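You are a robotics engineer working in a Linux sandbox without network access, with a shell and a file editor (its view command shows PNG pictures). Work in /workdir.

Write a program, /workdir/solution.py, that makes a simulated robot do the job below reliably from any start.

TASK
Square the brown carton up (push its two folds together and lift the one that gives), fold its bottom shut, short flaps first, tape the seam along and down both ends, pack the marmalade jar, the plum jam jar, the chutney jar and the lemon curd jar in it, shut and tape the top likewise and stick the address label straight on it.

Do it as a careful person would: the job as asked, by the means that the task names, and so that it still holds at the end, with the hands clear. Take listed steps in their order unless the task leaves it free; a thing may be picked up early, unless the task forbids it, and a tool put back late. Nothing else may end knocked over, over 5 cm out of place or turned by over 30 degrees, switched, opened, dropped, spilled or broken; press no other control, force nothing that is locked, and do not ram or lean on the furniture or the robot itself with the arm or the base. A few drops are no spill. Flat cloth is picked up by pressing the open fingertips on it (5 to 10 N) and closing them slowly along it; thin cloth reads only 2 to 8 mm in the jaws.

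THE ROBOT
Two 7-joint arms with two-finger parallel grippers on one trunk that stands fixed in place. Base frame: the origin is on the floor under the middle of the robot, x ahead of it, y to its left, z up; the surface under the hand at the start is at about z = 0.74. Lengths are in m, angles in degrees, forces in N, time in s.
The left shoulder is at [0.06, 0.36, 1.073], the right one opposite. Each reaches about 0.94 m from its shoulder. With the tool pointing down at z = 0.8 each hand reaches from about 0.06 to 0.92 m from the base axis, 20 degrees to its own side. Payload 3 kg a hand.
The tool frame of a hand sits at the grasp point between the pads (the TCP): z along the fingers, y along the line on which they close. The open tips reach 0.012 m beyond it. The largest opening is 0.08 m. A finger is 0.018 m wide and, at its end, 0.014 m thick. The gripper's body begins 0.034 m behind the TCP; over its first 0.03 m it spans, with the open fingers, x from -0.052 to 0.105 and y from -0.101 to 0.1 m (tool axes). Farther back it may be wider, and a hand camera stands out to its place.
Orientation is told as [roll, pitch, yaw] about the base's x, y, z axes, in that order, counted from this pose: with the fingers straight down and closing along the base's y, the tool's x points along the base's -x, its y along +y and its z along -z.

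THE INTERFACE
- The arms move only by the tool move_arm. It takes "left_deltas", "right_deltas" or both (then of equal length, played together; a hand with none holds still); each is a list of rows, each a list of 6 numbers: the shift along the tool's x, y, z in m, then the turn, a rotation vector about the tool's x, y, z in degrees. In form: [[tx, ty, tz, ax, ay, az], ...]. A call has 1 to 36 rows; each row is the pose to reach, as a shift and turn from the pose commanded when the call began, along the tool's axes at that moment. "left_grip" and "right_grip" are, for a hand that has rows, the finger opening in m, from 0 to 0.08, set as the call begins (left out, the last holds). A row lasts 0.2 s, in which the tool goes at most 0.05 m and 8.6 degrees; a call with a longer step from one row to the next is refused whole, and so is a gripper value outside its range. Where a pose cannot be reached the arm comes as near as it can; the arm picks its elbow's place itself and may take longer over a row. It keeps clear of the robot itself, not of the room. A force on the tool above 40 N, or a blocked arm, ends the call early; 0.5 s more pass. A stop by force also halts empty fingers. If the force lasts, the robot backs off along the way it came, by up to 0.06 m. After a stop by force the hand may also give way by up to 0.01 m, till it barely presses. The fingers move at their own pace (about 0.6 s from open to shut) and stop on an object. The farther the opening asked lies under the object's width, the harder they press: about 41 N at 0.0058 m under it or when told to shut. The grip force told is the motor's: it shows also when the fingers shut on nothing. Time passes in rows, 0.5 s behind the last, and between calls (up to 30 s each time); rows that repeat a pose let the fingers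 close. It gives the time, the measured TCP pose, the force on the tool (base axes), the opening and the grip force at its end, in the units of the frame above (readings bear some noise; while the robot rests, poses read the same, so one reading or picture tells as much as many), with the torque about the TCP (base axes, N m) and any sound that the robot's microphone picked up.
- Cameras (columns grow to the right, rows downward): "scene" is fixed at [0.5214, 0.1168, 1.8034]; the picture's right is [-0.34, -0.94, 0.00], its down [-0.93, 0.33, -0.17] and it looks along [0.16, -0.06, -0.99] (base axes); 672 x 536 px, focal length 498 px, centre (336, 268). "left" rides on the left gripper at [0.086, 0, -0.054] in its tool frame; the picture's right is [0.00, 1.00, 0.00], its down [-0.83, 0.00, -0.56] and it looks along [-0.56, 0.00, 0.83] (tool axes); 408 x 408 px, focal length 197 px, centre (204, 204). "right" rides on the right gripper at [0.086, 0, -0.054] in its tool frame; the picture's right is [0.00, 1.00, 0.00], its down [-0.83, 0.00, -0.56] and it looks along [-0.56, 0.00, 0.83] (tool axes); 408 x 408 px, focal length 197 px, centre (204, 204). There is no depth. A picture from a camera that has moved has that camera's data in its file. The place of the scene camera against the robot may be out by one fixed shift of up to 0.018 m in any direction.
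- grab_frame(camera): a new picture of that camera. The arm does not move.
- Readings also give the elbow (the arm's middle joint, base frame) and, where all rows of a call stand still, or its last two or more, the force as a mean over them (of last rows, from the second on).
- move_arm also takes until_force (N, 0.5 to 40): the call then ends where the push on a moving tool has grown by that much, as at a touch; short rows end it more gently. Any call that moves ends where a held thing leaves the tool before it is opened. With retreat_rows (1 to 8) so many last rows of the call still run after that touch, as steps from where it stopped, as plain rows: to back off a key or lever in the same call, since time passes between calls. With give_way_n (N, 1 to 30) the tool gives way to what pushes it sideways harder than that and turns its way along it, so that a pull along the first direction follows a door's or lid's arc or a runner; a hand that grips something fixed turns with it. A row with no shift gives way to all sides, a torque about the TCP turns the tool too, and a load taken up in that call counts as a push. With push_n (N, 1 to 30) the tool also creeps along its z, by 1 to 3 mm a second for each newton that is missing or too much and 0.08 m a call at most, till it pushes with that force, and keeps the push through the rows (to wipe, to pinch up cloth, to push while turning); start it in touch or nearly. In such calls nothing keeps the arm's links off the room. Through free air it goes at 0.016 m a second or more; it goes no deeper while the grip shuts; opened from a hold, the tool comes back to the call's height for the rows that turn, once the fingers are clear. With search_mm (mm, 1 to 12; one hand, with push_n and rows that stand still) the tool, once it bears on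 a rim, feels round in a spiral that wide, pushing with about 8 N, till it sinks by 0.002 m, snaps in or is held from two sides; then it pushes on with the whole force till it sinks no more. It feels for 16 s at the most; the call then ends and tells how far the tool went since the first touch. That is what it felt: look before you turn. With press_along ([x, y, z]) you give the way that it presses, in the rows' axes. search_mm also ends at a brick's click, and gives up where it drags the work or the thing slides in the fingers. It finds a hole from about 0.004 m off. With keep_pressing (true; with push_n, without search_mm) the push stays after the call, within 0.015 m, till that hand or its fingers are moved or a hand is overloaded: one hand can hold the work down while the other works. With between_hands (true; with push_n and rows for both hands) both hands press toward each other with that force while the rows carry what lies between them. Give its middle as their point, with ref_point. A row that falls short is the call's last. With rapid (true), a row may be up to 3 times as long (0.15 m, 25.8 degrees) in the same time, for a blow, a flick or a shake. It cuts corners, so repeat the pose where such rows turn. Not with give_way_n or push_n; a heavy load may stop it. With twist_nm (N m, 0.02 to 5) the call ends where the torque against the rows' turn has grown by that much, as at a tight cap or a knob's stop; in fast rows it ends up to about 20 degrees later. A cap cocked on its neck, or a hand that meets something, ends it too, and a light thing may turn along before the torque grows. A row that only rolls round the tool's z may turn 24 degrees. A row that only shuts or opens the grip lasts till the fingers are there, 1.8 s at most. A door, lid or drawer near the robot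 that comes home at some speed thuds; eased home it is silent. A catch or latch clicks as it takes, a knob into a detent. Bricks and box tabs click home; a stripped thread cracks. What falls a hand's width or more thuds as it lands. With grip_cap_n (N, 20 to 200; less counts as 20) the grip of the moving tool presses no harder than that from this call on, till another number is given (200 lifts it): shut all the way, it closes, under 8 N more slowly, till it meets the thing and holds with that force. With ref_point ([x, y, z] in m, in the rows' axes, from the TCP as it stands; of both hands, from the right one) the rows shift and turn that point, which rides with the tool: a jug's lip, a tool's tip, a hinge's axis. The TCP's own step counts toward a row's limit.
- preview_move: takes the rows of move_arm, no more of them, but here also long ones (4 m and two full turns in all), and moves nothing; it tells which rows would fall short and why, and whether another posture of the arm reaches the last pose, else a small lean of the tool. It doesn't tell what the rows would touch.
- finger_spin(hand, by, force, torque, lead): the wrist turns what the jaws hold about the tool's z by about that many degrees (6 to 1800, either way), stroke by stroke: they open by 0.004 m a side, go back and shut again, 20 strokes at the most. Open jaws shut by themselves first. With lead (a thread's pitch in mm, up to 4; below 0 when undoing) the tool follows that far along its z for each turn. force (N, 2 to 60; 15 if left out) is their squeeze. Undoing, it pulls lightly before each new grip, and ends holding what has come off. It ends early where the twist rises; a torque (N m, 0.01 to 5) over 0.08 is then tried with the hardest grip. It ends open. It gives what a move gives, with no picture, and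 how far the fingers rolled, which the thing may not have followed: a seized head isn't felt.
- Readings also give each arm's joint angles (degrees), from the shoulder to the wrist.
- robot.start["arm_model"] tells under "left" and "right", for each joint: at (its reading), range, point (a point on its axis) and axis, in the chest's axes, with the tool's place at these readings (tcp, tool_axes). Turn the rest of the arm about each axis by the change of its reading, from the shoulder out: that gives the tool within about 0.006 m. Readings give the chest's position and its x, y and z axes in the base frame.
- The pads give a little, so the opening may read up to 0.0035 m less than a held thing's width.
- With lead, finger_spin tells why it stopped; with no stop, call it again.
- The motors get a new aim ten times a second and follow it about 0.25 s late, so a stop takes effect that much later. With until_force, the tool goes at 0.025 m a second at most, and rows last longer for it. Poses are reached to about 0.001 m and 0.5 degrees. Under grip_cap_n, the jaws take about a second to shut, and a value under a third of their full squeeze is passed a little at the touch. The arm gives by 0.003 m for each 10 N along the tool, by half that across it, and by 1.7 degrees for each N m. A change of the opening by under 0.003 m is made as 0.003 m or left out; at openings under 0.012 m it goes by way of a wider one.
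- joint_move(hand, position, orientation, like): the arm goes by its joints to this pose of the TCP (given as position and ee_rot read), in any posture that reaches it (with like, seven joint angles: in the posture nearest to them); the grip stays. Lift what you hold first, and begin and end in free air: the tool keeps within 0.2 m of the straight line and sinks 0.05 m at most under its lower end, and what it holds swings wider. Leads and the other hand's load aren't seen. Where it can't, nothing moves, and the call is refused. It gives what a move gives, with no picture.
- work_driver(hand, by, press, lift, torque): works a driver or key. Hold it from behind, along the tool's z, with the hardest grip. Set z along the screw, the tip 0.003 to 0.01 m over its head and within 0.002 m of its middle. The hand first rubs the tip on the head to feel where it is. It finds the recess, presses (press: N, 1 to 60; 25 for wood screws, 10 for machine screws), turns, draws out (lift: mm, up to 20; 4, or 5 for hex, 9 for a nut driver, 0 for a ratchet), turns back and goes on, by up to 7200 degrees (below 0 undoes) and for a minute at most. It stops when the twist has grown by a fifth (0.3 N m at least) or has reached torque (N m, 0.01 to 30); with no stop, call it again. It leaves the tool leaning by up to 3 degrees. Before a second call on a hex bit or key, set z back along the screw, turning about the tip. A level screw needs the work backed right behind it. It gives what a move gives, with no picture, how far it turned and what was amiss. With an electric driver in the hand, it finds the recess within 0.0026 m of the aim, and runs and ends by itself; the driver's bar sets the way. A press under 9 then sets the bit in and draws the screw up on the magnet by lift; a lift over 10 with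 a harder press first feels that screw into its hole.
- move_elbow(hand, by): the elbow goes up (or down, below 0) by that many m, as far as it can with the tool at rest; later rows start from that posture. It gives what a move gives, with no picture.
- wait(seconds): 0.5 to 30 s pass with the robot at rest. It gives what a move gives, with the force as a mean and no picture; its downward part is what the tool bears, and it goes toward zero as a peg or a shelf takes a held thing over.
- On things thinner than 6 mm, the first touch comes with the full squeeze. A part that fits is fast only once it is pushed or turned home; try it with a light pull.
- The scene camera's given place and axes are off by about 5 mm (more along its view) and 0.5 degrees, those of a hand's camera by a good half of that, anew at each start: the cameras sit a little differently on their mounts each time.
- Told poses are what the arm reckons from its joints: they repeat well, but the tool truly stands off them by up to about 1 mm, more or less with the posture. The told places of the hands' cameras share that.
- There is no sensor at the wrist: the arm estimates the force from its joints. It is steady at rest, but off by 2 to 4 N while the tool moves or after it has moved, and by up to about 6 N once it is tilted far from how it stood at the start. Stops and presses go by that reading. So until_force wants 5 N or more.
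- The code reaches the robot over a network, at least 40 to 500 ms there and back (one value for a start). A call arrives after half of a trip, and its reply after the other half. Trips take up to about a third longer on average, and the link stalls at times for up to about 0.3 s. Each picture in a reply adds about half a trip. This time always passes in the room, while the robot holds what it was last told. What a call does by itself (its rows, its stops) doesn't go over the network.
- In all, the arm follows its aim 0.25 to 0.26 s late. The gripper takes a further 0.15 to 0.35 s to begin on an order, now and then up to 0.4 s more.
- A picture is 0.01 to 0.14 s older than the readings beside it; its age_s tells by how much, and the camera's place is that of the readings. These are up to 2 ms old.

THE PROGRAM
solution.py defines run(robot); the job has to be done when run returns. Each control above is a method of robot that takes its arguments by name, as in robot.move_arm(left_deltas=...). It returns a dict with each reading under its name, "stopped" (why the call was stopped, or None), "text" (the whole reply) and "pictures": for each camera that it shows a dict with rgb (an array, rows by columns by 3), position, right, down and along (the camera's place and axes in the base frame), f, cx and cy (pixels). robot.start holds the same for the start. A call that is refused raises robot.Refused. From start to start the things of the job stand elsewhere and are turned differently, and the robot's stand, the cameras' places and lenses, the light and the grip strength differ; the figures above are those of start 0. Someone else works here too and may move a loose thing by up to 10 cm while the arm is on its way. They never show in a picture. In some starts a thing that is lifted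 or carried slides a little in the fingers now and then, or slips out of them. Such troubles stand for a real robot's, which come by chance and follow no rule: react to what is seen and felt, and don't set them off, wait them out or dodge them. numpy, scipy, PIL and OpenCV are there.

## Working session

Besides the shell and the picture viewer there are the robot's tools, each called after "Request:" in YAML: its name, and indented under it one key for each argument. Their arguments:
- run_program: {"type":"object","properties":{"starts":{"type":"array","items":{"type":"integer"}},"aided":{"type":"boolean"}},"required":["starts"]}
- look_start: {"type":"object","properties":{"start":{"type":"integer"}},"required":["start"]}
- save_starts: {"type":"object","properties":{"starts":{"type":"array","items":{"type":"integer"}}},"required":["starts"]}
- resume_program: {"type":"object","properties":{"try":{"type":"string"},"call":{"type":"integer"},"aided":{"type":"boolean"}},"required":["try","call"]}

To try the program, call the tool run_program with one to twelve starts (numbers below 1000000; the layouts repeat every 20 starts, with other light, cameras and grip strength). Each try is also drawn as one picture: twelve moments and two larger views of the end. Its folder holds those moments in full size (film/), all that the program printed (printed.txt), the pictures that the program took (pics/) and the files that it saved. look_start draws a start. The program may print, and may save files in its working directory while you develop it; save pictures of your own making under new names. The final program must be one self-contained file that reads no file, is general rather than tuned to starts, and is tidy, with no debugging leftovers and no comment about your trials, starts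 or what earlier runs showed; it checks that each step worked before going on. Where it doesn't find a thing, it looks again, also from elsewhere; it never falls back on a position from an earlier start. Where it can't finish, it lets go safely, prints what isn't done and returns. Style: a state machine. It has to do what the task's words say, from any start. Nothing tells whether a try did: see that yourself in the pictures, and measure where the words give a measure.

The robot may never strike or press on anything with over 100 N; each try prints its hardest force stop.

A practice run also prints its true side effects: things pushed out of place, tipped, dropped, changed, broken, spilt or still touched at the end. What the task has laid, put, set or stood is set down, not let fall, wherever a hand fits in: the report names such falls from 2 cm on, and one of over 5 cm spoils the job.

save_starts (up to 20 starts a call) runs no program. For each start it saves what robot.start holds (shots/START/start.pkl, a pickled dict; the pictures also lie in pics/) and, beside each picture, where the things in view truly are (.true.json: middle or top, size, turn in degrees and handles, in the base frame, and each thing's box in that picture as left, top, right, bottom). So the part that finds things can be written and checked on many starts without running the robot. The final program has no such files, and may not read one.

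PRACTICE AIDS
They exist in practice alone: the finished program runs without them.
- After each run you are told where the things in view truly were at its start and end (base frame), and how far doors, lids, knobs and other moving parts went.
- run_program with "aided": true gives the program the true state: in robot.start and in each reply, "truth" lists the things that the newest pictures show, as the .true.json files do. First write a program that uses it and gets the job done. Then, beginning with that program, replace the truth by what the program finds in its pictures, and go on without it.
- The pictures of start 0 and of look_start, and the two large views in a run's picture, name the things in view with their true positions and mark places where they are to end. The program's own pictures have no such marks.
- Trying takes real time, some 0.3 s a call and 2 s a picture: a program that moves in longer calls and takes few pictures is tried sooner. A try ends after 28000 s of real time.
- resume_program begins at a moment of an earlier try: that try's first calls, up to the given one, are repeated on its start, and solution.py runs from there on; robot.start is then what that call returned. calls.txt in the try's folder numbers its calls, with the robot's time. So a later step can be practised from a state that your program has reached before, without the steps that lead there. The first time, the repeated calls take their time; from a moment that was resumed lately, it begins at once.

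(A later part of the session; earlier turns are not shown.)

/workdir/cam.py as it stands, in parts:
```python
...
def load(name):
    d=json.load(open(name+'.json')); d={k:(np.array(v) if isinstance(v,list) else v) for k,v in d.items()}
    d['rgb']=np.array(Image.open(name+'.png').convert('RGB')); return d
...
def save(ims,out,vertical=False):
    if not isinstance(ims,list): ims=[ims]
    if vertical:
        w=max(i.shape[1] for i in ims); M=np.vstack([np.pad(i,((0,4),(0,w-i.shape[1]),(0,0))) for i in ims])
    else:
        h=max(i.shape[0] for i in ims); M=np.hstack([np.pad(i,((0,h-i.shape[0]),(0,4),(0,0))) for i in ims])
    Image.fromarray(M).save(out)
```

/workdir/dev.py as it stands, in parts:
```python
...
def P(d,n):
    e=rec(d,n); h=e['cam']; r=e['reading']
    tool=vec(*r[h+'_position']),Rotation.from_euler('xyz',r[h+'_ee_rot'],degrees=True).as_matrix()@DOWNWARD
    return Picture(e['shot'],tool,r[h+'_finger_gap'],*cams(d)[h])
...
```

```bash
cd /workdir && cat src/b_pic.py src/c_match.py src/d_things.py
```

```text
# ---------------------------------------------------------------- pictures

WOOD = vec(205, 155, 85)
PAD_OUTLINE = np.array([(-4.5, -23.5), (-8.5, -20.5), (-20.5, 3.5), (-8.5, 24.5), (7.5, 24.5), (12.5, 14.5),
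                        (11.5, 7.5), (17.5, -.5), (17.5, -12.5), (13.5, -22.5)])
PAD_SEEN_AT = vec(.044, .0385, .0937)
DIRECTIONS = 12
SHARP, BROAD = 1, 2.5
COLOURS = ('red', 'tray', 'tape', 'white', 'black', 'lid')


def ramp(value, low, high):
    return np.clip((value - low) / (high - low), 0, 1)


def blur(image, sigma):
    return cv2.GaussianBlur(image, (0, 0), sigma)


def grid(xs, ys, z=0.):
    """Points of a level grid, one row for each y."""
    x, y = np.meshgrid(xs, ys)
    return np.dstack([x, y, np.full(x.shape, z)])


def peak(scores):
    """Column and row of the best score, to a fraction of a cell."""
    row, col = np.unravel_index(np.argmax(scores), scores.shape)

    def fine(line, i):
        if not 0 < i < len(line) - 1:
            return i
        return i + (line[i + 1] - line[i - 1]) / (2 * (2 * line[i] - line[i - 1] - line[i + 1]) + 1e-9)
    return vec(fine(scores[row], col), fine(scores[:, col], row))


def mount_error(shot):
    """How far a hand camera sits off its told place, from where it sees its open finger pads."""
    light = np.asarray(shot['rgb'], np.float32).max(2)
    pad = np.zeros((71, 71), np.uint8)
    cv2.fillPoly(pad, [np.int32((PAD_OUTLINE + 35) * 16)], 255, cv2.LINE_AA, 4)
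    pad = np.float32(pad) / 255
    rim = blur(pad, 3) - pad
    seen = []
    for image in (light, light[:, ::-1]):
        window = image[228:342, 54:168]
        dark, bright = np.percentile(window, (3, 50))
        scores = cv2.matchTemplate(np.float32(ramp(window, dark, (dark + bright) / 2)), rim, cv2.TM_CCORR)
        seen.append(peak(scores) + (54 + 35.5, 228 + 35.5))
    (left, left_row), (right, right_row) = seen
    right = light.shape[1] - right
    depth = 2 * PAD_SEEN_AT[0] * shot['f'] / (right - left)
    middle = vec((left + right) / 2 - shot['cx'], (left_row + right_row) / 2 - shot['cy'], shot['f'])
    error = PAD_SEEN_AT * (0, 1, 1) - middle * depth / shot['f']
    return error if np.linalg.norm(error) < .011 else np.zeros(3)


def even_exposure(rgb):
    """The picture as bright as it takes to give wood and card their usual shade."""
    tints = np.log((rgb + 3) / WOOD)
    wooden = np.ptp(tints, axis=2) < .15
    return np.float32(rgb * (WOOD[1] / np.percentile(rgb[wooden, 1], 60) if wooden.mean() > .05 else 1))


def calibration(shot, tool):
    """A hand camera's mount error and colour gains, from an open hand's view over the table."""
    mount = mount_error(shot)
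    picture = Picture(shot, tool, OPEN, mount, 1)
    table = grid(np.arange(.56, .75, .01), np.arange(-.6, .5, .01), TABLE)
    colours = picture.sample(np.float32(shot['rgb']), table)[picture.sample(picture.clear, table) > .9]
    return mount, WOOD / np.median(colours, 0)


class Picture:
    """One frame of a hand camera with its corrected place and colours."""

    def __init__(self, shot, tool, gap, mount, gains):
        self.rgb = even_exposure(np.float32(shot['rgb']) * gains)
        self.axes = np.array([shot['right'], shot['down'], shot['along']], float)
        self.eye = vec(*shot['position']) + mount @ self.axes
        self.focal = shot['f']
        self.centre = vec(shot['cx'], shot['cy']) - .5
        self.clear = self.free_view(tool, gap)

    def project(self, points, shifts=np.zeros(3)):
        """Columns and rows at which points show."""
        local, offset = np.float32((points - self.eye) @ self.axes.T), np.float32(shifts @ self.axes.T)
        scale = np.float32(self.focal) / np.maximum(local[..., 2] + offset[..., 2], np.float32(1e-3))
        return [(local[..., i] + offset[..., i]) * scale + np.float32(self.centre[i]) for i in (0, 1)]

    def free_view(self, tool, gap):
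        """1 where the hand does not hide the view."""
        clear = np.ones(self.rgb.shape[:2], np.uint8)
        parts = [[(x, y, z) for x in (-.01, .024) for y in (-.1, .1) for z in (-.034, -.05)]]
        for side in (-1, 1):
            parts.append([(x * half, side * (gap / 2 + y), z) for x in (-1, 1)
                          for half, z, ys in ((.011, .014, (-.002, .012)), (.015, -.036, (0, .036))) for y in ys])
        for part in parts:
            corners = np.column_stack(self.project(tool[0] + np.array(part) @ tool[1].T))
            cv2.fillConvexPoly(clear, cv2.convexHull(np.int32(corners)), 0)
        clear[[0, -1]] = clear[:, [0, -1]] = 0
        return np.float32(cv2.erode(clear, np.ones((5, 5))))

    def sample(self, image, points):
        """Values of an image at a grid of points in space."""
        return cv2.remap(image, *(np.clip(p, -9, 999) for p in self.project(points)), cv2.INTER_LINEAR)

    @cached_property
    def colours(self):
        """For each kind of surface, how much each pixel looks like it (0 to 1)."""
        red, green, blue = np.moveaxis(blur(self.rgb, .6) + 3, 2, 0)
        warm, yellow = np.log(red / green), np.log(green / blue)
        pale = np.maximum(ramp(blue, 95, 135) * ramp(yellow, .55, .4), ramp(warm, .21, .14) * ramp(green, 170, 200))
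        checks = cv2.morphologyEx(np.float32(pale), cv2.MORPH_CLOSE, cv2.getStructuringElement(cv2.MORPH_ELLIPSE, (9, 9)))
        kinds = {'red': ramp(warm, .75, 1.05) * ramp(yellow, .75, .5),
                 'tray': ramp(warm, .45, .65) * ramp(yellow, .45, .3),
                 'tape': ramp(warm + .5 * yellow, .78, .98) * ramp(yellow, .6, .8),
                 'white': ramp(warm, .25, .15) * ramp(yellow, .42, .28) * ramp(green, 110, 160),
                 'black': ramp(red, 125, 95) * ramp(warm, .3, .15),
                 'lid': checks}
        return {kind: np.float32(share * self.clear) for kind, share in kinds.items()}

    @cached_property
    def edges(self):
        """Thin maps of the sharp edges, one for each direction of the edge's normal."""
        sharp = blur(self.rgb, .9) - .8 * blur(self.rgb, 3)
        sharp *= 160 / (blur(self.rgb.mean(2), 4) + 30)[..., None]
        dx, dy = cv2.Scharr(sharp, -1, 1, 0) / 32, cv2.Scharr(sharp, -1, 0, 1) / 32
        maps = []
        for k in range(DIRECTIONS):
            c, s = cosd(180 * k / DIRECTIONS), sind(180 * k / DIRECTIONS)
            across = np.linalg.norm(c * dx + s * dy, axis=2)
            along = np.linalg.norm(c * dy - s * dx, axis=2)
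            beside = [cv2.warpAffine(across, vec(1, 0, d * c, 0, 1, d * s).reshape(2, 3), across.shape[::-1])
                      for d in (-1, 1)]
            strength = np.maximum(across - 2 * along - .4, 0) * (across >= np.maximum(*beside))
            maps.append(np.float32(strength / (strength + 1.5) * self.clear))
        return maps

    @cached_property
    def fields(self):
        """The edge and colour maps one under the other, spread narrowly and widely."""
        return {sigma: np.vstack([2.5 * sigma * (blur(m, sigma) - blur(m, 3 * sigma)) * self.clear for m in self.edges]
                                 + [blur(self.colours[kind], sigma) * self.clear for kind in COLOURS])
                for sigma in (SHARP, BROAD)}


# ---------------------------------------------------------------- matching shapes to pictures

EDGE = -1


class Shape:
    """What a thing looks like, as weighted marks in its own frame: edges and coloured spots."""

    def __init__(self):
        self.marks = np.zeros((0, 8))
        self.panels = []

    def add(self, points, tangent, kind, weight):
        self.marks = np.vstack([self.marks, np.hstack([points, np.tile([*tangent, kind, weight], (len(points), 1))])])

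    def line(self, start, end, weight=1., spacing=.008):
        count = math.ceil(np.linalg.norm(end - start) / spacing)
        points = start + np.outer((np.arange(count) + .5) / count, end - start)
        self.add(points, end - start, EDGE, weight)
        return points

    def border(self, start, end, colour, inward, edge=1.):
        """An edge with a colour on its inward side and not on the other."""
        points = self.line(start, end, edge)
        for side in (1, -1):
            self.add(points + side * inward, UP, COLOURS.index(colour), side)

    def patch(self, corners, z, colour, edge=.5, margin=.004):
        """A level patch of one colour with its corners anticlockwise."""
        corners = np.array([(x, y, z) for x, y in corners])
        for start, end in zip(corners, np.roll(corners, -1, 0)):
            self.border(start, end, colour, margin * unit(np.cross(UP, end - start)), edge)
        return self

    def panel(self, corner, along, across):
        """A sheet of card that shows its rim and hides what is behind it."""
        first = len(self.marks)
        for start, run in ((corner, along), (corner + across, along), (corner, across), (corner + along, across)):
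            self.line(start, start + run)
        into = np.linalg.inv([along, across, unit(np.cross(along, across))])
        self.panels.append((corner, into, slice(first, len(self.marks))))

    def seen_from(self, eye):
        """The marks that no panel hides. A panel seen edge-on shows one line only, so its rim counts for less."""
        marks, shown = self.marks.copy(), np.ones(len(self.marks), bool)
        for corner, into, rim in self.panels:
            start, end = (marks[:, :3] - corner) @ into, (eye - corner) @ into
            marks[rim, 7] *= np.interp(abs(end[2]), [.01, .04], [.4, 1])
            share = start[:, 2] / (start[:, 2] - end[2] + 1e-12)
            hit = (start + share[:, None] * (end - start))[:, :2]
            shown &= ~((share > .012) & (share < 1) & (abs(hit - .5) < .5).all(1))
        return marks[shown]


def oblong(u0, u1, w0, w1):
    return [(u0, w0), (u1, w0), (u1, w1), (u0, w1)]


def circle(radius, u=0., w=0.):
    return [(u + radius * cosd(a), w + radius * sind(a)) for a in range(0, 360, 18)]


def agreement(pictures, shape, place, shifts=np.zeros((1, 3)), sigma=SHARP):
    """How well the pictures show the shape at a place, for each shift, and how much of it is in view."""
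    axes, origin = turn(UP, place.yaw), place.at(z=0)
    total, in_view = 0., 0.
    for picture in pictures:
        marks = shape.seen_from((picture.eye - origin) @ axes)
        points = origin + marks[:, :3] @ axes.T
        run = np.subtract(picture.project(points + .05 * marks[:, 3:6] @ axes.T), picture.project(points))
        direction = np.round(np.arctan2(run[1], run[0]) / np.pi * DIRECTIONS + DIRECTIONS / 2) % DIRECTIONS
        layer = np.where(marks[:, 6] == EDGE, direction, DIRECTIONS + marks[:, 6])
        height, width = picture.clear.shape
        cols, rows = picture.project(points, shifts[:, None])
        values = cv2.remap(picture.fields[sigma], np.clip(cols, 0, width - 1),
                           np.clip(rows, 0, height - 1) + np.float32(layer * height), cv2.INTER_LINEAR)
        total = total + values @ np.float32(marks[:, 7])
        in_view += picture.sample(picture.clear, points[None])[0] @ np.maximum(marks[:, 7], 0)
    return total, in_view


def candidates(pictures, shape, near, reach, swing, cell, sigma):
    """The best place at each heading within a reach and a swing, best first, with its score."""
    steps = np.arange(-round(reach / cell), round(reach / cell) + 1) * cell
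    shifts = grid(steps, steps).reshape(-1, 3)
    pitch = math.degrees(1.5 * cell / np.linalg.norm(shape.marks[:, :2], axis=1).max())
    found = []
    for yaw in near.yaw + pitch * np.arange(-round(swing / pitch), round(swing / pitch) + 1):
        scores = agreement(pictures, shape, replace(near, yaw=yaw), shifts, sigma)[0]
        x, y, _ = shifts[np.argmax(scores)]
        found.append((scores.max(), Place(near.x + x, near.y + y, yaw)))
    return sorted(found, key=lambda pair: -pair[0])


def refine(pictures, shape, place, swing):
    for cell, sigma in ((.002, BROAD), (.001, SHARP), (.0004, SHARP)):
        score, place = candidates(pictures, shape, place, 3 * cell, swing * cell / .002, cell, sigma)[0]
    return score, place


def locate(pictures, shape, near, reach, swing):
    """The place that fits the pictures best, and the share of the shape that they confirm there."""
    rough = candidates(pictures, shape, near, reach, swing, .005, BROAD)[:4]
    score, place = max((refine(pictures, shape, place, min(swing, 3)) for _, place in rough), key=lambda pair: pair[0])
    return place, score / max(agreement(pictures, shape, place)[1], 1)


# ---------------------------------------------------------------- the things of the job

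LENGTH, WIDTH, CARD = .21, .15, .0033
WALL, FLAP, SHORT_HINGE = .0505, .076, .047
END, FLAT, TAPE_WIDTH = .1085, 2.3, .048
JAR_TOP, LABEL_HEIGHT = .798, .815
LID_TINT = {'marmalade': (85, 60), 'plum jam': (25, 0), 'chutney': (35, 28), 'lemon curd': (35, 130)}
LABEL_LENGTH, LABEL_WIDTH = .114, .076

GUN = (Shape().patch(circle(.037, .038, .009), .797, 'red').patch(circle(.054, .038, .009), .797, 'tape', margin=.006)
       .patch(oblong(-.153, -.035, -.028, -.005), .777, 'red'))
TRAY = Shape().patch(oblong(-.09, .09, -.09, .09), .752, 'tray', margin=.006)
LEAFLET = Shape().patch(oblong(0, .04, -.21, .21), .742, 'white', margin=.006)
JAR = Shape().patch(circle(.0235), JAR_TOP, 'lid')


def label_shape(height):
    corners = oblong(-LABEL_LENGTH / 2, LABEL_LENGTH / 2, -LABEL_WIDTH / 2, LABEL_WIDTH / 2)
    return Shape().patch(corners, height, 'white', edge=1, margin=.003)


LABEL = label_shape(LABEL_HEIGHT)


@dataclass(frozen=True)
class Carton:
    """The carton as a tube with flaps. Lying, its working end points at the robot; standing, it points up.

    skew is the angle between neighbouring walls. flaps are the working end's near, far, left and right
    flaps, in degrees inward from straight. tape lists the halves of its seam that are taped (-1 is the
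    left one, 1 the right one). sealed says that the other end is taped shut.
    """
    place: Place
    standing: bool = False
    sealed: bool = False
    skew: float = FLAT
    flaps: tuple = (0, 0, 0, 0)
    tape: tuple = ()

    @property
    def rim(self):
        """Height of the standing carton's upper hinges."""
        return TABLE + 2 * WALL + (.002 if self.sealed else FLAP)

    @property
    def top(self):
        return self.place.at(z=self.rim)

    def with_flap(self, index, angle):
        return replace(self, flaps=(*self.flaps[:index], angle, *self.flaps[index + 1:]))

    @cached_property
    def shape(self):
        u, w = vec(1, 0, 0), vec(0, 1, 0)
        if self.standing:
            deep, axis, middle = w, UP, UP * (self.rim - WALL)
        else:
            deep, axis, middle = UP, -w, UP * (TABLE + CARD + WIDTH / 2 * sind(self.skew))
        long, short = u * LENGTH, (u * cosd(self.skew) + deep * sind(self.skew)) * WIDTH
        sides = ((long, -short, WALL), (-long, short, WALL), (-short, -long, SHORT_HINGE), (short, long, SHORT_HINGE))
        shape = Shape()
        for (run, offset, hinge), angle in zip(sides, self.flaps):
            outward = unit(np.cross(run, axis))
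            start = middle + (offset - run) / 2 + outward * CARD / 2
            shape.panel(start - axis * hinge, run, 2 * hinge * axis)
            start, run = start + .003 * unit(run), run - .006 * unit(run)
            shape.panel(start + axis * hinge, run, FLAP * (axis * cosd(angle) - outward * sind(angle)))
            if not self.sealed:
                shape.panel(start - axis * hinge, run, -FLAP * axis)
        for side in self.tape:
            for outward in (-w, w):
                corner = vec(side * END, 0, self.rim + CARD) + outward * TAPE_WIDTH / 2
                for end in (corner * (0, 1, 1), corner - UP * .055):
                    shape.border(corner, end, 'tape', -.006 * outward)
        return shape


def table_edge(pictures):
    """How far ahead the table begins."""
    xs = np.arange(.15, .7, .002)
    points = grid(xs, np.arange(-.4, .2, .01), TABLE)
    warmth = np.median([picture.sample(picture.rgb[..., 0] - picture.rgb[..., 2], points) for picture in pictures], (0, 1))
    return xs[np.argmax(warmth > .7 * (WOOD[0] - WOOD[2]))]


def evidence(pictures, carton, shifts=np.zeros((1, 3)), sigma=BROAD):
    """How much speaks for a carton, for each shift. Edges that should show and do not count against it."""
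    score, in_view = agreement(pictures, carton.shape, carton.place, shifts, sigma)
    return score - .04 * in_view


def likeliest(pictures, cartons, play, sigma):
    """The one of some cartons that fits best, if each may lie off its place by some play."""
    shifts = grid(*[play * vec(0, -1, 1)] * 2).reshape(-1, 3)
    scores = np.array([evidence(pictures, carton, shifts, sigma) for carton in cartons])
    best, shift = np.unravel_index(np.argmax(scores), scores.shape)
    place = cartons[best].place
    return replace(cartons[best], place=Place(*(place.at() + shifts[shift])[:2], place.yaw))


def fit_carton(pictures, carton, reach, swing):
    """The carton's place, skew and flaps as the pictures show them, sought from a guess."""
    carton = replace(carton, place=candidates(pictures, carton.shape, carton.place, reach, swing, .005, BROAD)[0][1])
    for spread, play, sigma in ((1, .005, BROAD), (.2, .001, SHARP)):
        if not carton.sealed:
            skews = np.unique(np.clip(carton.skew + spread * np.arange(-40, 41, 4), FLAT, 94))
            carton = likeliest(pictures, [replace(carton, skew=skew) for skew in skews], play, sigma)
        for index, most in enumerate((90, 90, 105, 105) if carton.standing and not carton.tape else ()):
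            angles = np.unique(np.clip(carton.flaps[index] + spread * np.arange(-180, 181, 5), -95, most))
            carton = likeliest(pictures, [carton.with_flap(index, angle) for angle in angles], 0, sigma)
        carton = replace(carton, place=refine(pictures, carton.shape, carton.place, 3)[1])
    return carton


def recognise(pictures, guesses, reach, swing):
    """The carton that fits best, sought from each guess, and the share of it that the pictures confirm."""
    carton = likeliest(pictures, [fit_carton(pictures, guess, reach, swing) for guess in guesses], 0, SHARP)
    score, in_view = agreement(pictures, carton.shape, carton.place)
    return carton, score[0] / max(in_view, 1)


def taped(picture, carton, side):
    """Whether tape runs from the middle of the seam to one end of the carton and down its wall."""
    line = [(u, .002) for u in np.arange(-.01, .1, .003)] + [(END, z) for z in np.arange(-.006, -.05, -.003)]
    points = np.array([[carton.place.at(side * u, w, carton.rim + z) for u, z in line] for w in (-.015, .015, -.035, .035)])
    shades = np.log(picture.sample(blur(picture.rgb, .8), points) + 3)
    bare = np.linalg.norm(shades[:2] - shades[2:], axis=2) < .1
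    return all(np.convolve(row, np.ones(4)).max() < 4 for row in bare)


def band(picture, colour, points, across, width):
    """How far to the side of some points a band of one colour runs, and how distinct it is."""
    offsets = np.arange(-.07, .07, .001)
    profile = picture.sample(picture.colours[colour], np.array(points)[:, None] + offsets[:, None] * across).mean(0)
    margin = np.ones(6) / -12
    scores = np.correlate(profile, np.hstack([margin, np.ones(round(width / .001)) * .001 / width, margin]), 'same')
    return offsets[np.argmax(scores)], scores.max()


def find_jars(pictures, near, reach, count, taboo):
    """The places of the likeliest jars around a place and outside some blocks, each with its quality."""
    steps = np.arange(-reach, reach, .004)
    shifts = grid(steps, steps).reshape(-1, 3)
    scores = agreement(pictures, JAR, replace(near, yaw=0), shifts, BROAD)[0]
    for block in taboo:
        scores[block.distance(near.at() + shifts) < .015] = -np.inf
    jars = []
    for _ in range(count):
        best = shifts[np.argmax(scores)]
        jars.append(locate(pictures, JAR, Place(near.x + best[0], near.y + best[1]), .005, 0))
        scores[np.linalg.norm(shifts - best, axis=1) < .044] = -np.inf
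    return jars


def name_jars(picture, places, names):
    """The place of each named jar, told by the colour of its lid."""
    def tint(place):
        steps = np.linspace(-.013, .013, 14)
        lid = picture.sample(picture.rgb, grid(place.x + steps, place.y + steps, JAR_TOP)).reshape(-1, 3)
        return -np.diff(lid[lid.sum(1) <= np.percentile(lid.sum(1), 40)].mean(0))
    unlike = [[np.linalg.norm(tint(place) - LID_TINT[name]) for place in places] for name in names]
    return {names[row]: places[col] for row, col in zip(*linear_sum_assignment(unlike))}
```

```bash
cd /workdir && cat src/g_room.py spy.py mk.py dev.py tr.sh ed.py; ls runs | tail -8
```

```text
# ---------------------------------------------------------------- room to work in

HAND_HULL = np.array([(0, y, .012) for y in (-.02, .02)]
                     + [(x, y, z) for x in (-.02, .02) for y in np.linspace(-.1, .1, 9) for z in (-.036, -.11)]
                     + [(-.052, 0, -.045), (.075, 0, -.05), (.108, 0, -.05), (.108, 0, -.08)]
                     + [(x, y, -.21) for x in (-.05, .05) for y in (-.05, .05)])


@dataclass(frozen=True)
class Block:
    """Something to keep clear of: a box with rounded corners, which may slope away along its u."""
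    place: Place
    half_u: float
    half_w: float
    top: float
    rounding: float = .02
    slope: float = 0.

    def distance(self, points):
        u, w, z = np.moveaxis((points - self.place.at()) @ turn(UP, self.place.yaw), -1, 0)
        beyond = abs(u - self.slope * z) - self.half_u, abs(w) - self.half_w
        return np.maximum(np.hypot(*np.maximum(np.add(beyond, self.rounding), 0)) - self.rounding, z + TABLE - self.top)


def outline(carton):
    """Points round the room that the carton takes up on the table."""
    if carton.standing:
        return np.array([carton.place.at(u, w) for u, w in circle(.15)])
    half_u, half_w, steps = (LENGTH + WIDTH * cosd(carton.skew)) / 2, WALL + FLAP, np.linspace(-1, 1, 17)
    return np.array([carton.place.at(u * half_u, w * half_w) for u in steps for w in steps if 1 in (abs(u), abs(w))])


# What the hands do at each of the carton's sites, as pairs of poses, and where that is easiest.

def at_flat_site(carton):
    return [beside_folds(carton.place, -.008, .003, .009)]


def at_lying_site(carton):
    folds = [] if carton.sealed else [on_folds(carton.place, 120, 28, 0), on_folds(carton.place, 56, 1, -.04)]
    rolled = [tumbling(carton.place, 90, .02)] if carton.sealed else []
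    return folds + rolled + [(tipping(carton, carton.place, 0), None)]


def at_bench(carton):
    flaps = -70 if carton.sealed else 0
    return ([fold(carton, angle, .025) for fold in (folding_short, folding_long) for angle in (flaps, 30)]
            + [(tipping(carton, carton.place, angle), None) for angle in (75, 90)]
            + [spreading(carton, long, -135) for long in (True, False) if carton.sealed] + at_tape_site(carton))


def at_tape_site(carton):
    return [(straddling(carton, 0), taping(carton, -.02, .014, 55, USUAL_DROOP)), ((carton.top, down()), None)]


def at_tumble_site(carton):
    return [tumbling(carton.place, 0, .02)]


def at_label_site(carton):
    return [(lowering_label(carton, .03), dabbing(carton, .04, 0, 0))]


EASIEST = {at_flat_site: Place(.5, -.22, -100), at_lying_site: Place(.51, -.22, -113), at_bench: Place(.47, -.22, -119),
           at_tape_site: Place(.47, -.22, -114), at_tumble_site: Place(.48, -.22, -104),
           at_label_site: Place(.47, -.22, -114)}


@dataclass
class Room:
    """What stands round the carton."""
    edge: float
    leaflet: Place
    tray: Place
    label: Place
    gun: Place
    jars: dict

    @property
    def feeder(self):
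        return Block(self.label.shifted(.015), .072, .06, LABEL_HEIGHT)

    @property
    def blocks(self):
        return [Block(self.leaflet.shifted(.1), .1, .215, 1.005, slope=.75), Block(self.tray, .09, .09, .752), self.feeder,
                Block(self.gun.shifted(.038, .009), .054, .054, .797, .054), Block(self.gun.shifted(.09, -.04), .066, .024, .797),
                Block(self.gun.shifted(-.085, -.017), .07, .02, .781),
                *(Block(jar, .024, .024, JAR_TOP, .024) for jar in self.jars.values())]

    def strain(self, carton, work, shifts=np.zeros((1, 3))):
        """How awkward some work is with the carton at its place, for each shift of it."""
        poses = [(hand, pose) for pair in work(carton) for hand, pose in zip(HANDS, pair) if pose is not None]
        hulls = np.vstack([outline(carton)] + [point + HAND_HULL @ axes.T for _, (point, axes) in poses])
        clearance = np.min([block.distance(hulls + shifts[:, None]).min(1) for block in self.blocks], 0)
        reaches = [np.linalg.norm(wrist_from_shoulder(hand, pose) + shifts, axis=1) for hand, pose in poses]
        x, y, _ = (carton.place.at() + shifts).T
        easiest = EASIEST[work]
        faults = ((.015 - clearance) / .004, (np.max(reaches, 0) - .76) / .01, (.3 - np.min(reaches, 0)) / .01,
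                  (self.edge + .085 - x) / .01)
        return (sum(np.maximum(fault, 0) ** 2 for fault in faults)
                + ((x - easiest.x) / .04) ** 2 + ((y - easiest.y) / .07) ** 2 + ((carton.place.yaw - easiest.yaw) / 7) ** 2)

    def site(self, carton, work):
        """The place where a carton suits some work best."""
        easiest, found = EASIEST[work], []
        shifts = grid(np.arange(-.08, .2, .01), np.arange(-.14, .18, .01)).reshape(-1, 3)
        for yaw in easiest.yaw + np.arange(-32, 21, 4):
            strains = self.strain(replace(carton, place=replace(easiest, yaw=yaw)), work, shifts)
            found.append((strains.min(), Place(*(easiest.at() + shifts[np.argmin(strains)])[:2], yaw)))
        return min(found, key=lambda pair: pair[0])[1]

    def better_site(self, carton, work):
        """The best place for some work, if it is worth shoving the carton there."""
        site = self.site(carton, work)
        return site if self.strain(carton, work) > self.strain(replace(carton, place=site), work) + 3 else None


# ==== development harness (not part of the program)
import pickle as _pk, traceback as _tb, time as _time
def _true(T):
    """what the truth list says of the carton"""
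    o={}
    for k in('bottom','top'):
        P=[T.get('brown carton %s %s flap'%(s,k)) for s in('front','back','left','right')]
        for a,b in((0,1),(2,3)):
            if P[a] and P[b] and 'pivot' in P[a]:
                o.setdefault(k+'_c',np.round((np.array(P[a]['pivot'])+P[b]['pivot'])/2,4).tolist())
        for p in P[:2]:
            if p and 'axis' in p: o['yaw']=round(wrap(math.degrees(math.atan2(p['axis'][1],p['axis'][0]))+90,180)-90,1)
        o[k]=[p and round(p['now']) for p in P]
    for n,s in(('left wall',0),('right wall',0),('back wall',1)):
        if 'brown carton '+n in T: v=T['brown carton '+n]['now']; o['skew']=round(180-v if s else v)
    return o
class _Spy:
    def __init__(s,r,n=0):
        s.r=r; s.start=r.start; s.Refused=r.Refused; s.log=[]; s.last=r.start; s.T={}; s.tag=''; s.n=n; s.out=open('trace.txt','w',buffering=1)
    def say(s,*a): print(*a,file=s.out)
    def __getattr__(s,k):
        f=getattr(s.r,k)
        def g(**a):
            try: x=f(**a)
            except s.r.Refused as e: s.say('  REFUSED',k,e); raise
            s.n+=1
            if k!='preview_move' and k!='grab_frame':
                s.last=x; s.T={}
                hs=[h for h in('left','right') if h+'_deltas' in a or a.get('hand')==h]
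                s.say('   %d t%.1f %s'%(s.n,x['t'],k[0]),*['%s %s F%s g%.4f q%s'%(h[0].upper(),np.round(x[h+'_position'],3).tolist(),x[h+'_ft_force'],x[h+'_finger_gap'],[round(q) for q in x[h+'_joint angles']]) for h in hs],
                      *[l for l in x['text'].split('\n') if 'heard' in l or 'out of reach' in l],('STOP '+x['stopped'][:200]) if x['stopped'] else '')
            if k=='grab_frame':
                T={t['name']:t for t in x.get('truth') or []}; s.T.update(T); h=a['camera']
                s.log.append(dict(cam=h,t=s.last['t'],truth=T,tag=s.tag,n=s.n,shot=dict(x['pictures'][h]),reading={q:v for q,v in s.last.items() if q.startswith(('left_','right_'))},
                                  guesses=[(g.place.x,g.place.y,g.place.yaw,g.standing,g.sealed,g.skew,g.flaps,g.tape) for g in s.job.guesses]))
                _pk.dump(s.log[-1],open('shot_%03d.pkl'%s.n,'wb'))
            return x
        return g
def _plain(v):
    if isinstance(v,Carton): return ('Carton',[_plain(getattr(v,k)) for k in('place','standing','sealed','skew','flaps','tape')])
    if isinstance(v,Place): return ('Place',[v.x,v.y,v.yaw])
    if isinstance(v,Room): return ('Room',[_plain(getattr(v,k)) for k in('edge','leaflet','tray','label','gun','jars')])
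    if isinstance(v,dict): return ('dict',{k:_plain(x) for k,x in v.items()})
    if isinstance(v,list): return ('list',[_plain(x) for x in v])
    return ('raw',v)
def _rich(p):
    k,v=p
    if k=='Place': return Place(*v)
    if k in('Carton','Room'): return globals()[k](*map(_rich,v))
    if k=='dict': return {a:_rich(x) for a,x in v.items()}
    return [_rich(x) for x in v] if k=='list' else v
def _show(c): return '(%.4f %.4f %.1f) %s%s skew %.0f flaps %s'%(c.place.x,c.place.y,c.place.yaw,'standing' if c.standing else 'lying',' sealed' if c.sealed else '',c.skew,np.round(c.flaps).astype(int).tolist()+['T']*bool(c.tape)+list(c.tape))
class _Halt(Exception): pass
def _drive(robot,resume=None,until=None,setbacks=3):
    snap=resume and _pk.load(open('/workdir/runs/%s/state_%03d.pkl'%resume,'rb'))
    spy=_Spy(robot,resume[1] if resume else 0)
    if snap: spy.start=dict(snap['reading'],pictures={'right':None}); spy.last=snap['reading']
    job=spy.job=Job(spy)
    if snap:
        vars(job).update(_rich(snap['job'])); job.arms.aim=snap['aim']; job.history.pop()
        first=[snap['state']]; real=job.survey
        job.survey=lambda:first.pop() if first else real()
    G=globals()
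    def logged(name,show):
        f=G[name]
        def g(*a,**k):
            t=_time.time(); r=f(*a,**k); spy.say('  .',name,show(r,*a),'%.1fs'%(_time.time()-t)); return r
        G[name]=g
    logged('recognise',lambda r,*a:'%s q%.3f\n       true %s'%(_show(r[0]),r[1],_true(spy.T)))
    logged('locate',lambda r,*a:'(%.4f %.4f %.1f) q%.2f'%(r[0].x,r[0].y,r[0].yaw,r[1]))
    logged('band',lambda r,*a:np.round(r,4)); logged('taped',lambda r,*a:(a[2],r))
    depth=[0]; _hc=job.held_carton
    def hc(): r=_hc(); spy.say('  . held',_show(r),_true(spy.T).get('top_c')); return r
    job.held_carton=hc
    def watch(name):
        f=getattr(job,name)
        def g(*a,**kw):
            if not depth[0]:
                spy.tag=name; spy.say('== %s call %d t%.0f'%(name,spy.n,spy.last['t']))
                _pk.dump(dict(state=name,aim=job.arms.aim,reading={k:v for k,v in job.arms.reading.items() if k not in('pictures','truth')},
                              job=_plain({k:v for k,v in vars(job).items() if k not in('robot','arms','first_view') and not callable(v)})),open('state_%03d.pkl'%spy.n,'wb'))
                if until and until(name,job) or name=='recover' and sum(h[0]=='recover' for h in job.history)>setbacks: raise _Halt(name)
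            depth[0]+=1
            try: return f(*a,**kw)
            except Setback as e: spy.say('  SETBACK',e); raise
            finally: depth[0]-=1
        setattr(job,name,g)
    for name in 'survey inspect shove turn_round square stand tumble fold_short fold_long spread_long spread_short shut_top hold_down take_gun lay_tape tidy_gun make_room return_gun pack take_label stick_label recover'.split():
        if not(snap and name=='survey'): watch(name)
    try: job.run()
    except _Halt as e: print('halted at',e,'call',spy.n)
    except Exception: spy.say(_tb.format_exc()); print(_tb.format_exc()[-600:])
    print(' '.join(h[0] for h in job.history if h[0]!='inspect'))
import sys
from dev import *
solution('def run(robot): _drive(robot%s)\n'%(''.join(','+a for a in sys.argv[1:])))
import glob,pickle,json,sys,numpy as np,cv2
from PIL import Image
def build():
    src=''.join(open(f).read() for f in sorted(glob.glob('/workdir/src/*.py'))); open('/workdir/job.py','w').write(src)
build()
sys.path.insert(0,'/workdir')
from job import *
CAM=vec(.086,0,-.054); CAX=np.array([[0,1,0],[-.8268,0,-.5625],[-.5625,0,.8268]])
def shot(name):
    d=json.load(open(name+'.json')); d['rgb']=np.array(Image.open(name+'.png').convert('RGB')); return d
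def toolof(s):
    R=np.array([s['right'],s['down'],s['along']]).T@CAX; return vec(*s['position'])-R@CAM,R
def things(n):
    T={}
    for f in sorted(glob.glob('/workdir/shots/%d/pics/*.true.json'%n)):
        for t in json.load(open(f))['things']: T[t['name']]=t
    return T
def pic(name,gap=.08,cal=None,gains=None):
    s=shot(name); c=shot(cal) if cal else s; m=mount_error(c)
    if gains is None:
        p=Picture(c,toolof(c),.08,m,1); X,Y=np.meshgrid(np.arange(.56,.75,.01),np.arange(-.6,.5,.01)); P=np.stack([X,Y,0*X+TABLE],-1)
        gains=WOOD/np.median(p.sample(p.rgb,P)[p.sample(p.clear,P)>.9],0)
    return Picture(s,toolof(s),gap,m,gains)
def sheet(ims,n=4,out='/workdir/v/a.png'):
    ims=[np.uint8(np.clip(i if i.ndim==3 else np.dstack([i*255]*3),0,255)) for i in ims]
    while len(ims)%n: ims.append(0*ims[0])
    Image.fromarray(np.vstack([np.hstack(ims[i:i+n]) for i in range(0,len(ims),n)])).save(out)
def solution(tail):
    open('/workdir/solution.py','w').write(open('/workdir/job.py').read()+open('/workdir/spy.py').read()+tail)
def records(d):
    L=pickle.load(open(d+'/log.pkl','rb')); fs=[f[:-5] for f in sorted(glob.glob(d+'/pics/*.json'),key=lambda f:int(f.split('/')[-1].split('_')[0])) if not f.split('/')[-1].startswith('000') and not f.endswith('.true.json')]
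    for e,f in zip(L,fs): e['file']=f
    return L
def rec(d,n): return pickle.load(open('/workdir/runs/%s/shot_%03d.pkl'%(d,n),'rb'))
def cams(d):
    for f in sorted(glob.glob('/workdir/runs/%s/state_*.pkl'%d))[::-1]:
        return {h:v[1] for h,v in pickle.load(open(f,'rb'))['job'][1]['cameras'][1].items()}
def P(d,n):
    e=rec(d,n); h=e['cam']; r=e['reading']
    tool=vec(*r[h+'_position']),Rotation.from_euler('xyz',r[h+'_ee_rot'],degrees=True).as_matrix()@DOWNWARD
    return Picture(e['shot'],tool,r[h+'_finger_gap'],*cams(d)[h])
def G(d,n): return [Carton(Place(*g[:3]),*g[3:]) for g in rec(d,n)['guesses']]
def draw(p,c,scale=1):
    im=cv2.resize(np.uint8(np.clip(p.rgb,0,255)),None,fx=scale,fy=scale,interpolation=cv2.INTER_CUBIC).copy()
    if c is None: return im
    sh,pl=(c.shape,c.place) if isinstance(c,Carton) else c
    ax,o=turn(UP,pl.yaw),pl.at(z=0); m=sh.seen_from((p.eye-o)@ax); x,y=p.project(o+m[:,:3]@ax.T)
    for a,b in zip(x,y):
        if abs(a)<999 and abs(b)<999: cv2.circle(im,(int((a+.5)*scale),int((b+.5)*scale)),1,(0,0,255),-1)
    return im
#!/bin/bash
# tr.sh dir from [to] : compact trace between calls
awk -v a=$2 -v b=${3:-9999} '/^==/{n=$4} /^   [0-9]/{n=$1} n>=a&&n<=b' runs/$1/trace.txt | sed 's/STOP stopped in row/STOP row/; s/: the force on the tool changed.*/ touch/; s/, /,/g; s/  */ /g' | cut -c1-${W:-170}
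import glob
def rep(old,new,count=1):
    hits=[f for f in sorted(glob.glob('/workdir/src/*.py')) if old in open(f).read()]
    assert len(hits)==1,(hits,old)
    s=open(hits[0]).read(); assert count==0 or s.count(old)==count,(s.count(old),old)
    open(hits[0],'w').write(s.replace(old,new))
057_start3
057_start5
057_start6
058_start0
058_start3
059_start3
060_start3
061_start3
```

```bash
cd /workdir && W=260 ./tr.sh 061_start3 316; cat runs/051_start5/solution.py; grep -n "label" steps.py | head; python3 - <<'E'
from dev import *
import pickle,glob
for f in sorted(glob.glob('runs/061_start3/shot_3[12]*.pkl')):
    e=pickle.load(open(f,'rb'))
    print(f,e['cam'])
    for k,t in e['truth'].items():
        if 'label' in k or 'feeder' in k: print('  ',t)
E
```

```text
== take_label call 316 t745
 317 t749.9 m L [0.593,0.171,1.031] F[0.0,-1.1,0.2] g0.0796 q[-23,7,44,118,-6,57,-6] R [0.487,-0.55,1.1] F[-0.9,0.6,-0.2] g0.0800 q[-14,-14,-9,130,-3,66,-22] 
 318 t751.8 m L [0.636,0.147,0.981] F[1.2,-0.8,-0.3] g0.0796 q[-20,22,44,110,-19,55,3] 
 . locate (0.6638 0.1304 -30.1) q0.51 0.2s
 320 t757.3 m L [0.594,0.17,0.85] F[0.9,-0.3,-0.3] g0.0396 q[-52,52,62,128,-156,21,15] 
 321 t758.8 m L [0.621,0.156,0.825] F[0.3,0.2,-0.6] g0.0396 q[-46,57,58,121,-156,21,14] 
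 322 t760.2 m L [0.617,0.157,0.826] F[-1.1,0.3,-2.2] g0.0072 q[-47,57,58,122,-158,22,14] STOP row 1 (left hand): the force on the tool passed its limit at 40 N (the readings are from after the stop); the commanded pose is now the measured one
 SETBACK stopped in row 1 (left hand): the force on the tool passed its limit at 40 N (the readings are from after the stop); the commanded pose is now the measured one
== recover call 322 t760
import sys
sys.path.insert(0,'/workdir')
from steps import *
def run(robot):
    b=Bot(robot); c=V(.4625,-.2245,.845); u,w=axes(-118)
    def RL(az,t): d=V(cosd(az),sind(az),0); return frame(z=d*sind(t)-UP*cosd(t),x=np.cross(UP,d))
    def st(t,cams=('left','scene')):
        T=tr(b,cams,t); l=T.get('address label'); ff(b,t); brief(T)
        if l: print('   label',np.round(np.array([u,w,UP])@(V(*l['centre'])-c),4),l['yaw'],l['tilt'],l['foot_top_z'])
    m=c+w*.028; far=m+u*.05
    def L(h): return far-u*np.interp(h,[.03,.05,.07,.084],[.102,.095,.084,.073])+UP*h,RL(-118,50)
    b.go('left',(V(.53,.1,1.05),RL(3,15)),(V(.53,-.05,1.05),RL(-118,15)),L(.12)); b.show('over',q=1)
    Rr=frame(z=-UP*cosd(10)-u*sind(10),x=u); F=lambda a,z,s=0:(m+a*u+s*w+UP*(z+.0135),Rr)
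    b.go('right',(V(.45,-.45,1.05),rpy(0,0,62)),F(.12,.1),grip=0); st('a',('right','left'))
    b.go('left',L(.084),L(.07),L(.05),L(.03),v=.006); st('b',('right','left'))
    b.go('right',F(.04,.015)); b.go('right',F(.04,-.01),v=.003,until_force=6); st('c',('right','left'))
    b.grip('left',.012,3); st('d',('left',))
    b.go('left',out(L(.03),-u*.02+UP*.008),out(L(.03),-u*.05+UP*.03),v=.006); st('e',('right','left'))
    b.go('left',out(L(.03),-u*.12+UP*.15))
    b.go('right',F(.04,.06),F(.12,.1)); st('f',('right','scene'))
196:def getlabel(b,e,yaw,t=50):
202:    b.go('left',(p-.08*z+UP*.12,R),v=.02); ft(b,'left','up'); print(tr(b,('left','scene'),'l3').get('address label'))
runs/061_start3/shot_315.pkl left
   {'name': 'address label', 'centre': [0.663, 0.131, 0.815], 'size': [0.076, 0.114, 0.0], 'yaw': -120.0, 'tilt': 0, 'foot_top_z': [0.814, 0.816]}
   {'name': 'label feeder', 'centre': [0.686, 0.118, 0.777], 'size': [0.12, 0.118, 0.075], 'yaw': -120.0, 'tilt': 0, 'foot_top_z': [0.74, 0.815]}
runs/061_start3/shot_316.pkl right
   {'name': 'address label', 'centre': [0.663, 0.131, 0.815], 'size': [0.076, 0.114, 0.0], 'yaw': -120.0, 'tilt': 0, 'foot_top_z': [0.814, 0.816]}
   {'name': 'label feeder', 'centre': [0.686, 0.118, 0.777], 'size': [0.12, 0.118, 0.075], 'yaw': -120.0, 'tilt': 0, 'foot_top_z': [0.74, 0.815]}
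runs/061_start3/shot_319.pkl left
   {'name': 'address label', 'centre': [0.663, 0.131, 0.815], 'size': [0.076, 0.114, 0.0], 'yaw': -120.0, 'tilt': 0, 'foot_top_z': [0.814, 0.816]}
   {'name': 'label feeder', 'centre': [0.686, 0.118, 0.777], 'size': [0.12, 0.118, 0.075], 'yaw': -120.0, 'tilt': 0, 'foot_top_z': [0.74, 0.815]}
```

```bash
cd /workdir && cat runs/050_start5/solution.py | tail -40; cat runs/050_start5/printed.txt | tail -20 | cut -c1-250
```

```text
import sys
sys.path.insert(0,'/workdir')
from steps import *
def run(robot):
    b=Bot(robot); c=V(.4635,-.2226,.843); u,w=axes(-118); measure(b)
    b.go('left',endhold(c,u,.06),endhold(c,u,.02),grip=.05); b.go('left',endhold(c,u,.001),v=.004); press(b,'left',18,keep_pressing=True)
    halftape3(b,c,u)
    b.go('left',above(b.cmd['left'],.1),(V(.45,0.05,1.06),rpy(0,0,-60)))
    t=tr(b,('right',))['red tape gun']
    g=V(.541,-.527,.769); G=rot(UP,3); R=G@Rot.from_euler('y',-HOLD['beta'],degrees=True).as_matrix()@rpy(); p=g+G@ROLLER-R@HOLD['roller']
    b.go('right',(p+UP*.25,G@rpy()),(p+UP*.04,R))
    b.go('right',(p-UP*.01,R),v=.005,until_force=5); ff(b,'gun down'); print(b.pose('right')[0]-p)
    b.grip('right',.06,4); b.go('right',(p+R@V(0,0,-.08),R),(p+UP*.25,G@rpy()))
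    b.go('right',look_pose(c+u*.1-UP*.03,.2,rpy(0,0,62))); brief(tr(b,('right','scene'),'put'))
    b.go('right',(V(.5,-.5,1.06),rpy()))
    getlabel(b,V(.644,.118,.815)-.057*V(cosd(3),sind(3),0),3)
beta 37.3 grip [-0.0581 -0.0176 -0.0014] roller [-0.16   -0.0324  0.1201]
beta 37.3 grip [-0.0588 -0.0173 -0.0015] roller [-0.1606 -0.0327  0.1206]
top R [-2.  -0.5  2.4] [0.61, -0.57, -0.29] 0.0219 L [-2.8  2.5 16.9] heard: rip, rip
STOP stopped in row 6 (right hand): the force on the tool changed by as muc
wall R [-3.2 -4.  -4.8] [-0.14, -0.21, -0.45] 0.0221 L [-3.5  2.9 19.3] heard: rip
a 0.11717225075713121
pressed R [-6.5 -9.6 -4.1] [-0.57, -0.04, 0.01] 0.0223 L [-2.9  3.5 17.8] 
leg1 R [-4.8 -9.1 -3.1] [-0.66, -0.03, -0.04] 0.0223 L [-2.9  2.6 17.1] heard: rip
leg2 R [-5.4 -9.4 -2.7] [-0.47, -0.16, -0.3] 0.0225 L [-3.   2.8 17.4] heard: rip, snap, rip
off R [-2.4 -3.  -5.6] [-0.11, -0.25, -0.37] 0.0223 L [-3.3  2.5 19.2] heard: snap
beta 37.6 grip [-0.0584 -0.016  -0.0016] roller [-0.1597 -0.034   0.1211]
STOP stopped in row 10 (right hand): the force on the tool changed by as mu
gun down R [ 0.3 -0.2 -3.9] [-0.02, 0.34, -0.32] 0.0221 L [-0.9 -0.2 -0.7] 
[0.00130769 0.0005814  0.00054493]
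 C[0.529, -0.26, 0.792] yaw-118.0 tilt90 ktf:90 kw:91 ftf:90 ltf:90 lw:89 rtf:90 rw:89
pinch [-2.3, 1.8, 13.7] [-0.2, -0.77, 0.02] gap 0.0039 26.4 q [-15, 34, 42, 128, -130, 45, 46]
peel [-0.6, 0.0, -2.3] [-0.11, -0.16, -0.15] gap 0.0005 27.0 q [-17, 26, 45, 133, -125, 41, 45]
up [-0.2, 0.4, -1.7] [-0.14, 0.03, -0.09] gap 0.0005 27.0 q [-21, -4, 48, 141, -98, 20, 31]
{'name': 'address label', 'centre': [0.569, 0.114, 0.955], 'size': [0.076, 0.114, 0.0], 'yaw': -87.0, 'tilt': 51, 'foot_top_z': [0.912, 0.997]}
```

```bash
cd /workdir && sed -n 190,204p steps.py; ls runs/061_start3/pics | tail -8; ls runs/061_start3/film | tail -5; ls runs/050_start5/pics | tail -12; cat runs/051_start5/printed.txt | cut -c1-200
```

```text
        b.play({'right':[b.cmd['right']]*5+b.path(b.cmd['right'],poses,.008,5)},push_n=F,press_along=along(b,'right',d)); b.sync('right')
    b.go('right',P(.1,.07,55),P(0.003,.05,55),P(0.003,.022,55))
    stroke([P(.096,.022,55)],-UP,7); ff(b,'top'); print(b.pose('right')[0]-P(.096,0,55)[0])
    b.go('right',P(.105,.03,50),P(.132,.02,25),P(.132,-.001,12),P(.127,-.001,12),v=.012,w=6)
    stroke([P(.127,-.052,12)],-u,7); ff(b,'leg'); print((b.pose('right')[0]-P(0,0,12)[0])@u)
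    b.go('right',P(.14,-.052,12),P(.22,-.02,35),P(.28,.06,55),v=.025,w=6); ff(b,'off')
def getlabel(b,e,yaw,t=50):
    d=V(cosd(yaw),sind(yaw),0); R=frame(z=d*sind(t)-UP*cosd(t),x=np.cross(UP,d)); z=R[:,2]
    p=e+d*.017+UP*.001-.012*z
    b.go('left',(p-.06*z+UP*.1,frame(z=d*.4-UP,x=np.cross(UP,d))),(p-.05*z,R),grip=.04); b.go('left',(p,R),v=.012); tr(b,('left',),'l0')
    b.grip('left',0,4); ft(b,'left','pinch'); tr(b,('left',),'l1')
    b.go('left',(p-.03*z+UP*.02,R),v=.008); ft(b,'left','peel'); tr(b,('left',),'l2')
    b.go('left',(p-.08*z+UP*.12,R),v=.02); ft(b,'left','up'); print(tr(b,('left','scene'),'l3').get('address label'))
def nearfinger(c,u,a,gap=.06):
    w=np.cross(UP,u); r=.045; e=UP*cosd(a)+w*sind(a); n=-w*cosd(a)+UP*sind(a)
358_left.json
358_left.png
368_left.json
368_left.png
369_right.json
369_right.png
372_left.json
372_left.png
07_631s.png
08_665s.png
09_700s.png
10_739s.png
11_760s.png
360_scene.json
360_scene.png
364_left.json
364_left.png
366_left.json
366_left.png
368_left.json
368_left.png
370_left.json
370_left.png
371_scene.json
371_scene.png
over l 539.1 [0.497, -0.217, 0.966] F [-0.2, 0.5, -0.2] g 0.0005 q [8, 43, 46, 97, 30, 41, -188]
over r 539.1 [0.498, -0.498, 1.062] F [-0.5, 0.0, 0.1] g 0.06 q [-63, -20, 43, 136, 15, 60, -29]
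a R [ 0.4 -0.1  1. ] [-0.17, -0.1, -0.04] 0.0 L [-1.5 -1.6 -1.8] 
 C[0.529, -0.26, 0.792] yaw-118.0 tilt90 ktf:90 kw:91 ftf:90 ltf:90 lw:89 rtf:90 rw:89
   label [0.0134 0.027  0.079 ] 152.0 51 [0.882, 0.967]
b R [0.2 0.1 0.8] [-0.09, -0.23, -0.08] 0.0 L [-2.6 -3.9 -1. ] 
 C[0.529, -0.26, 0.792] yaw-118.0 tilt90 ktf:90 kw:91 ftf:90 ltf:90 lw:89 rtf:90 rw:89
   label [0.     0.0266 0.016 ] 152.0 8 [0.844, 0.877]
STOP stopped in row 7 (right hand): the force on the tool changed by as muc
c R [-1.2  0.1  0.1] [0.07, -0.16, 0.01] 0.0 L [-0.8 -3.3 -0.8] 
 C[0.529, -0.259, 0.792] yaw-118.0 tilt90 ktf:90 kw:91 ftf:90 ltf:90 lw:89 rtf:90 rw:89
   label [-0.0009  0.0261  0.016 ] 152.0 11 [0.844, 0.877]
d R [-1.3  0.   0.2] [0.07, -0.16, 0.0] 0.0 L [-1.  -2.9 -1.1] 
 C[0.529, -0.259, 0.792] yaw-118.0 tilt90 ktf:90 kw:91 ftf:90 ltf:90 lw:89 rtf:90 rw:89
   label [-0.0022  0.0266  0.013 ] 152.0 11 [0.844, 0.872]
e R [-1.3 -0.1  0.2] [0.09, -0.15, 0.0] 0.0 L [-2.4 -2.4 -1. ] 
 C[0.529, -0.259, 0.792] yaw-118.0 tilt90 ktf:90 kw:91 ftf:90 ltf:90 lw:89 rtf:90 rw:89
   label [-0.0058  0.0269  0.    ] 152.0 0 [0.844, 0.845]
f R [-0.3 -0.9 -0.6] [0.0, 0.14, -0.1] 0.0 L [-1.9 -2.3 -1. ] 
 C[0.529, -0.259, 0.792] yaw-118.0 tilt90 ktf:90 kw:91 ftf:90 ltf:90 lw:89 rtf:90 rw:89
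   label [-0.0058  0.0269  0.    ] 152.0 0 [0.844, 0.845]
```

```bash
cd /workdir && python3 - <<'E'
from dev import *
p=P('061_start3',319)
im=cv2.resize(np.uint8(np.clip(p.rgb,0,255)),None,fx=2,fy=2,interpolation=cv2.INTER_CUBIC)
Image.fromarray(im).save('v/a.png')
E
```

```text
(no output)
```

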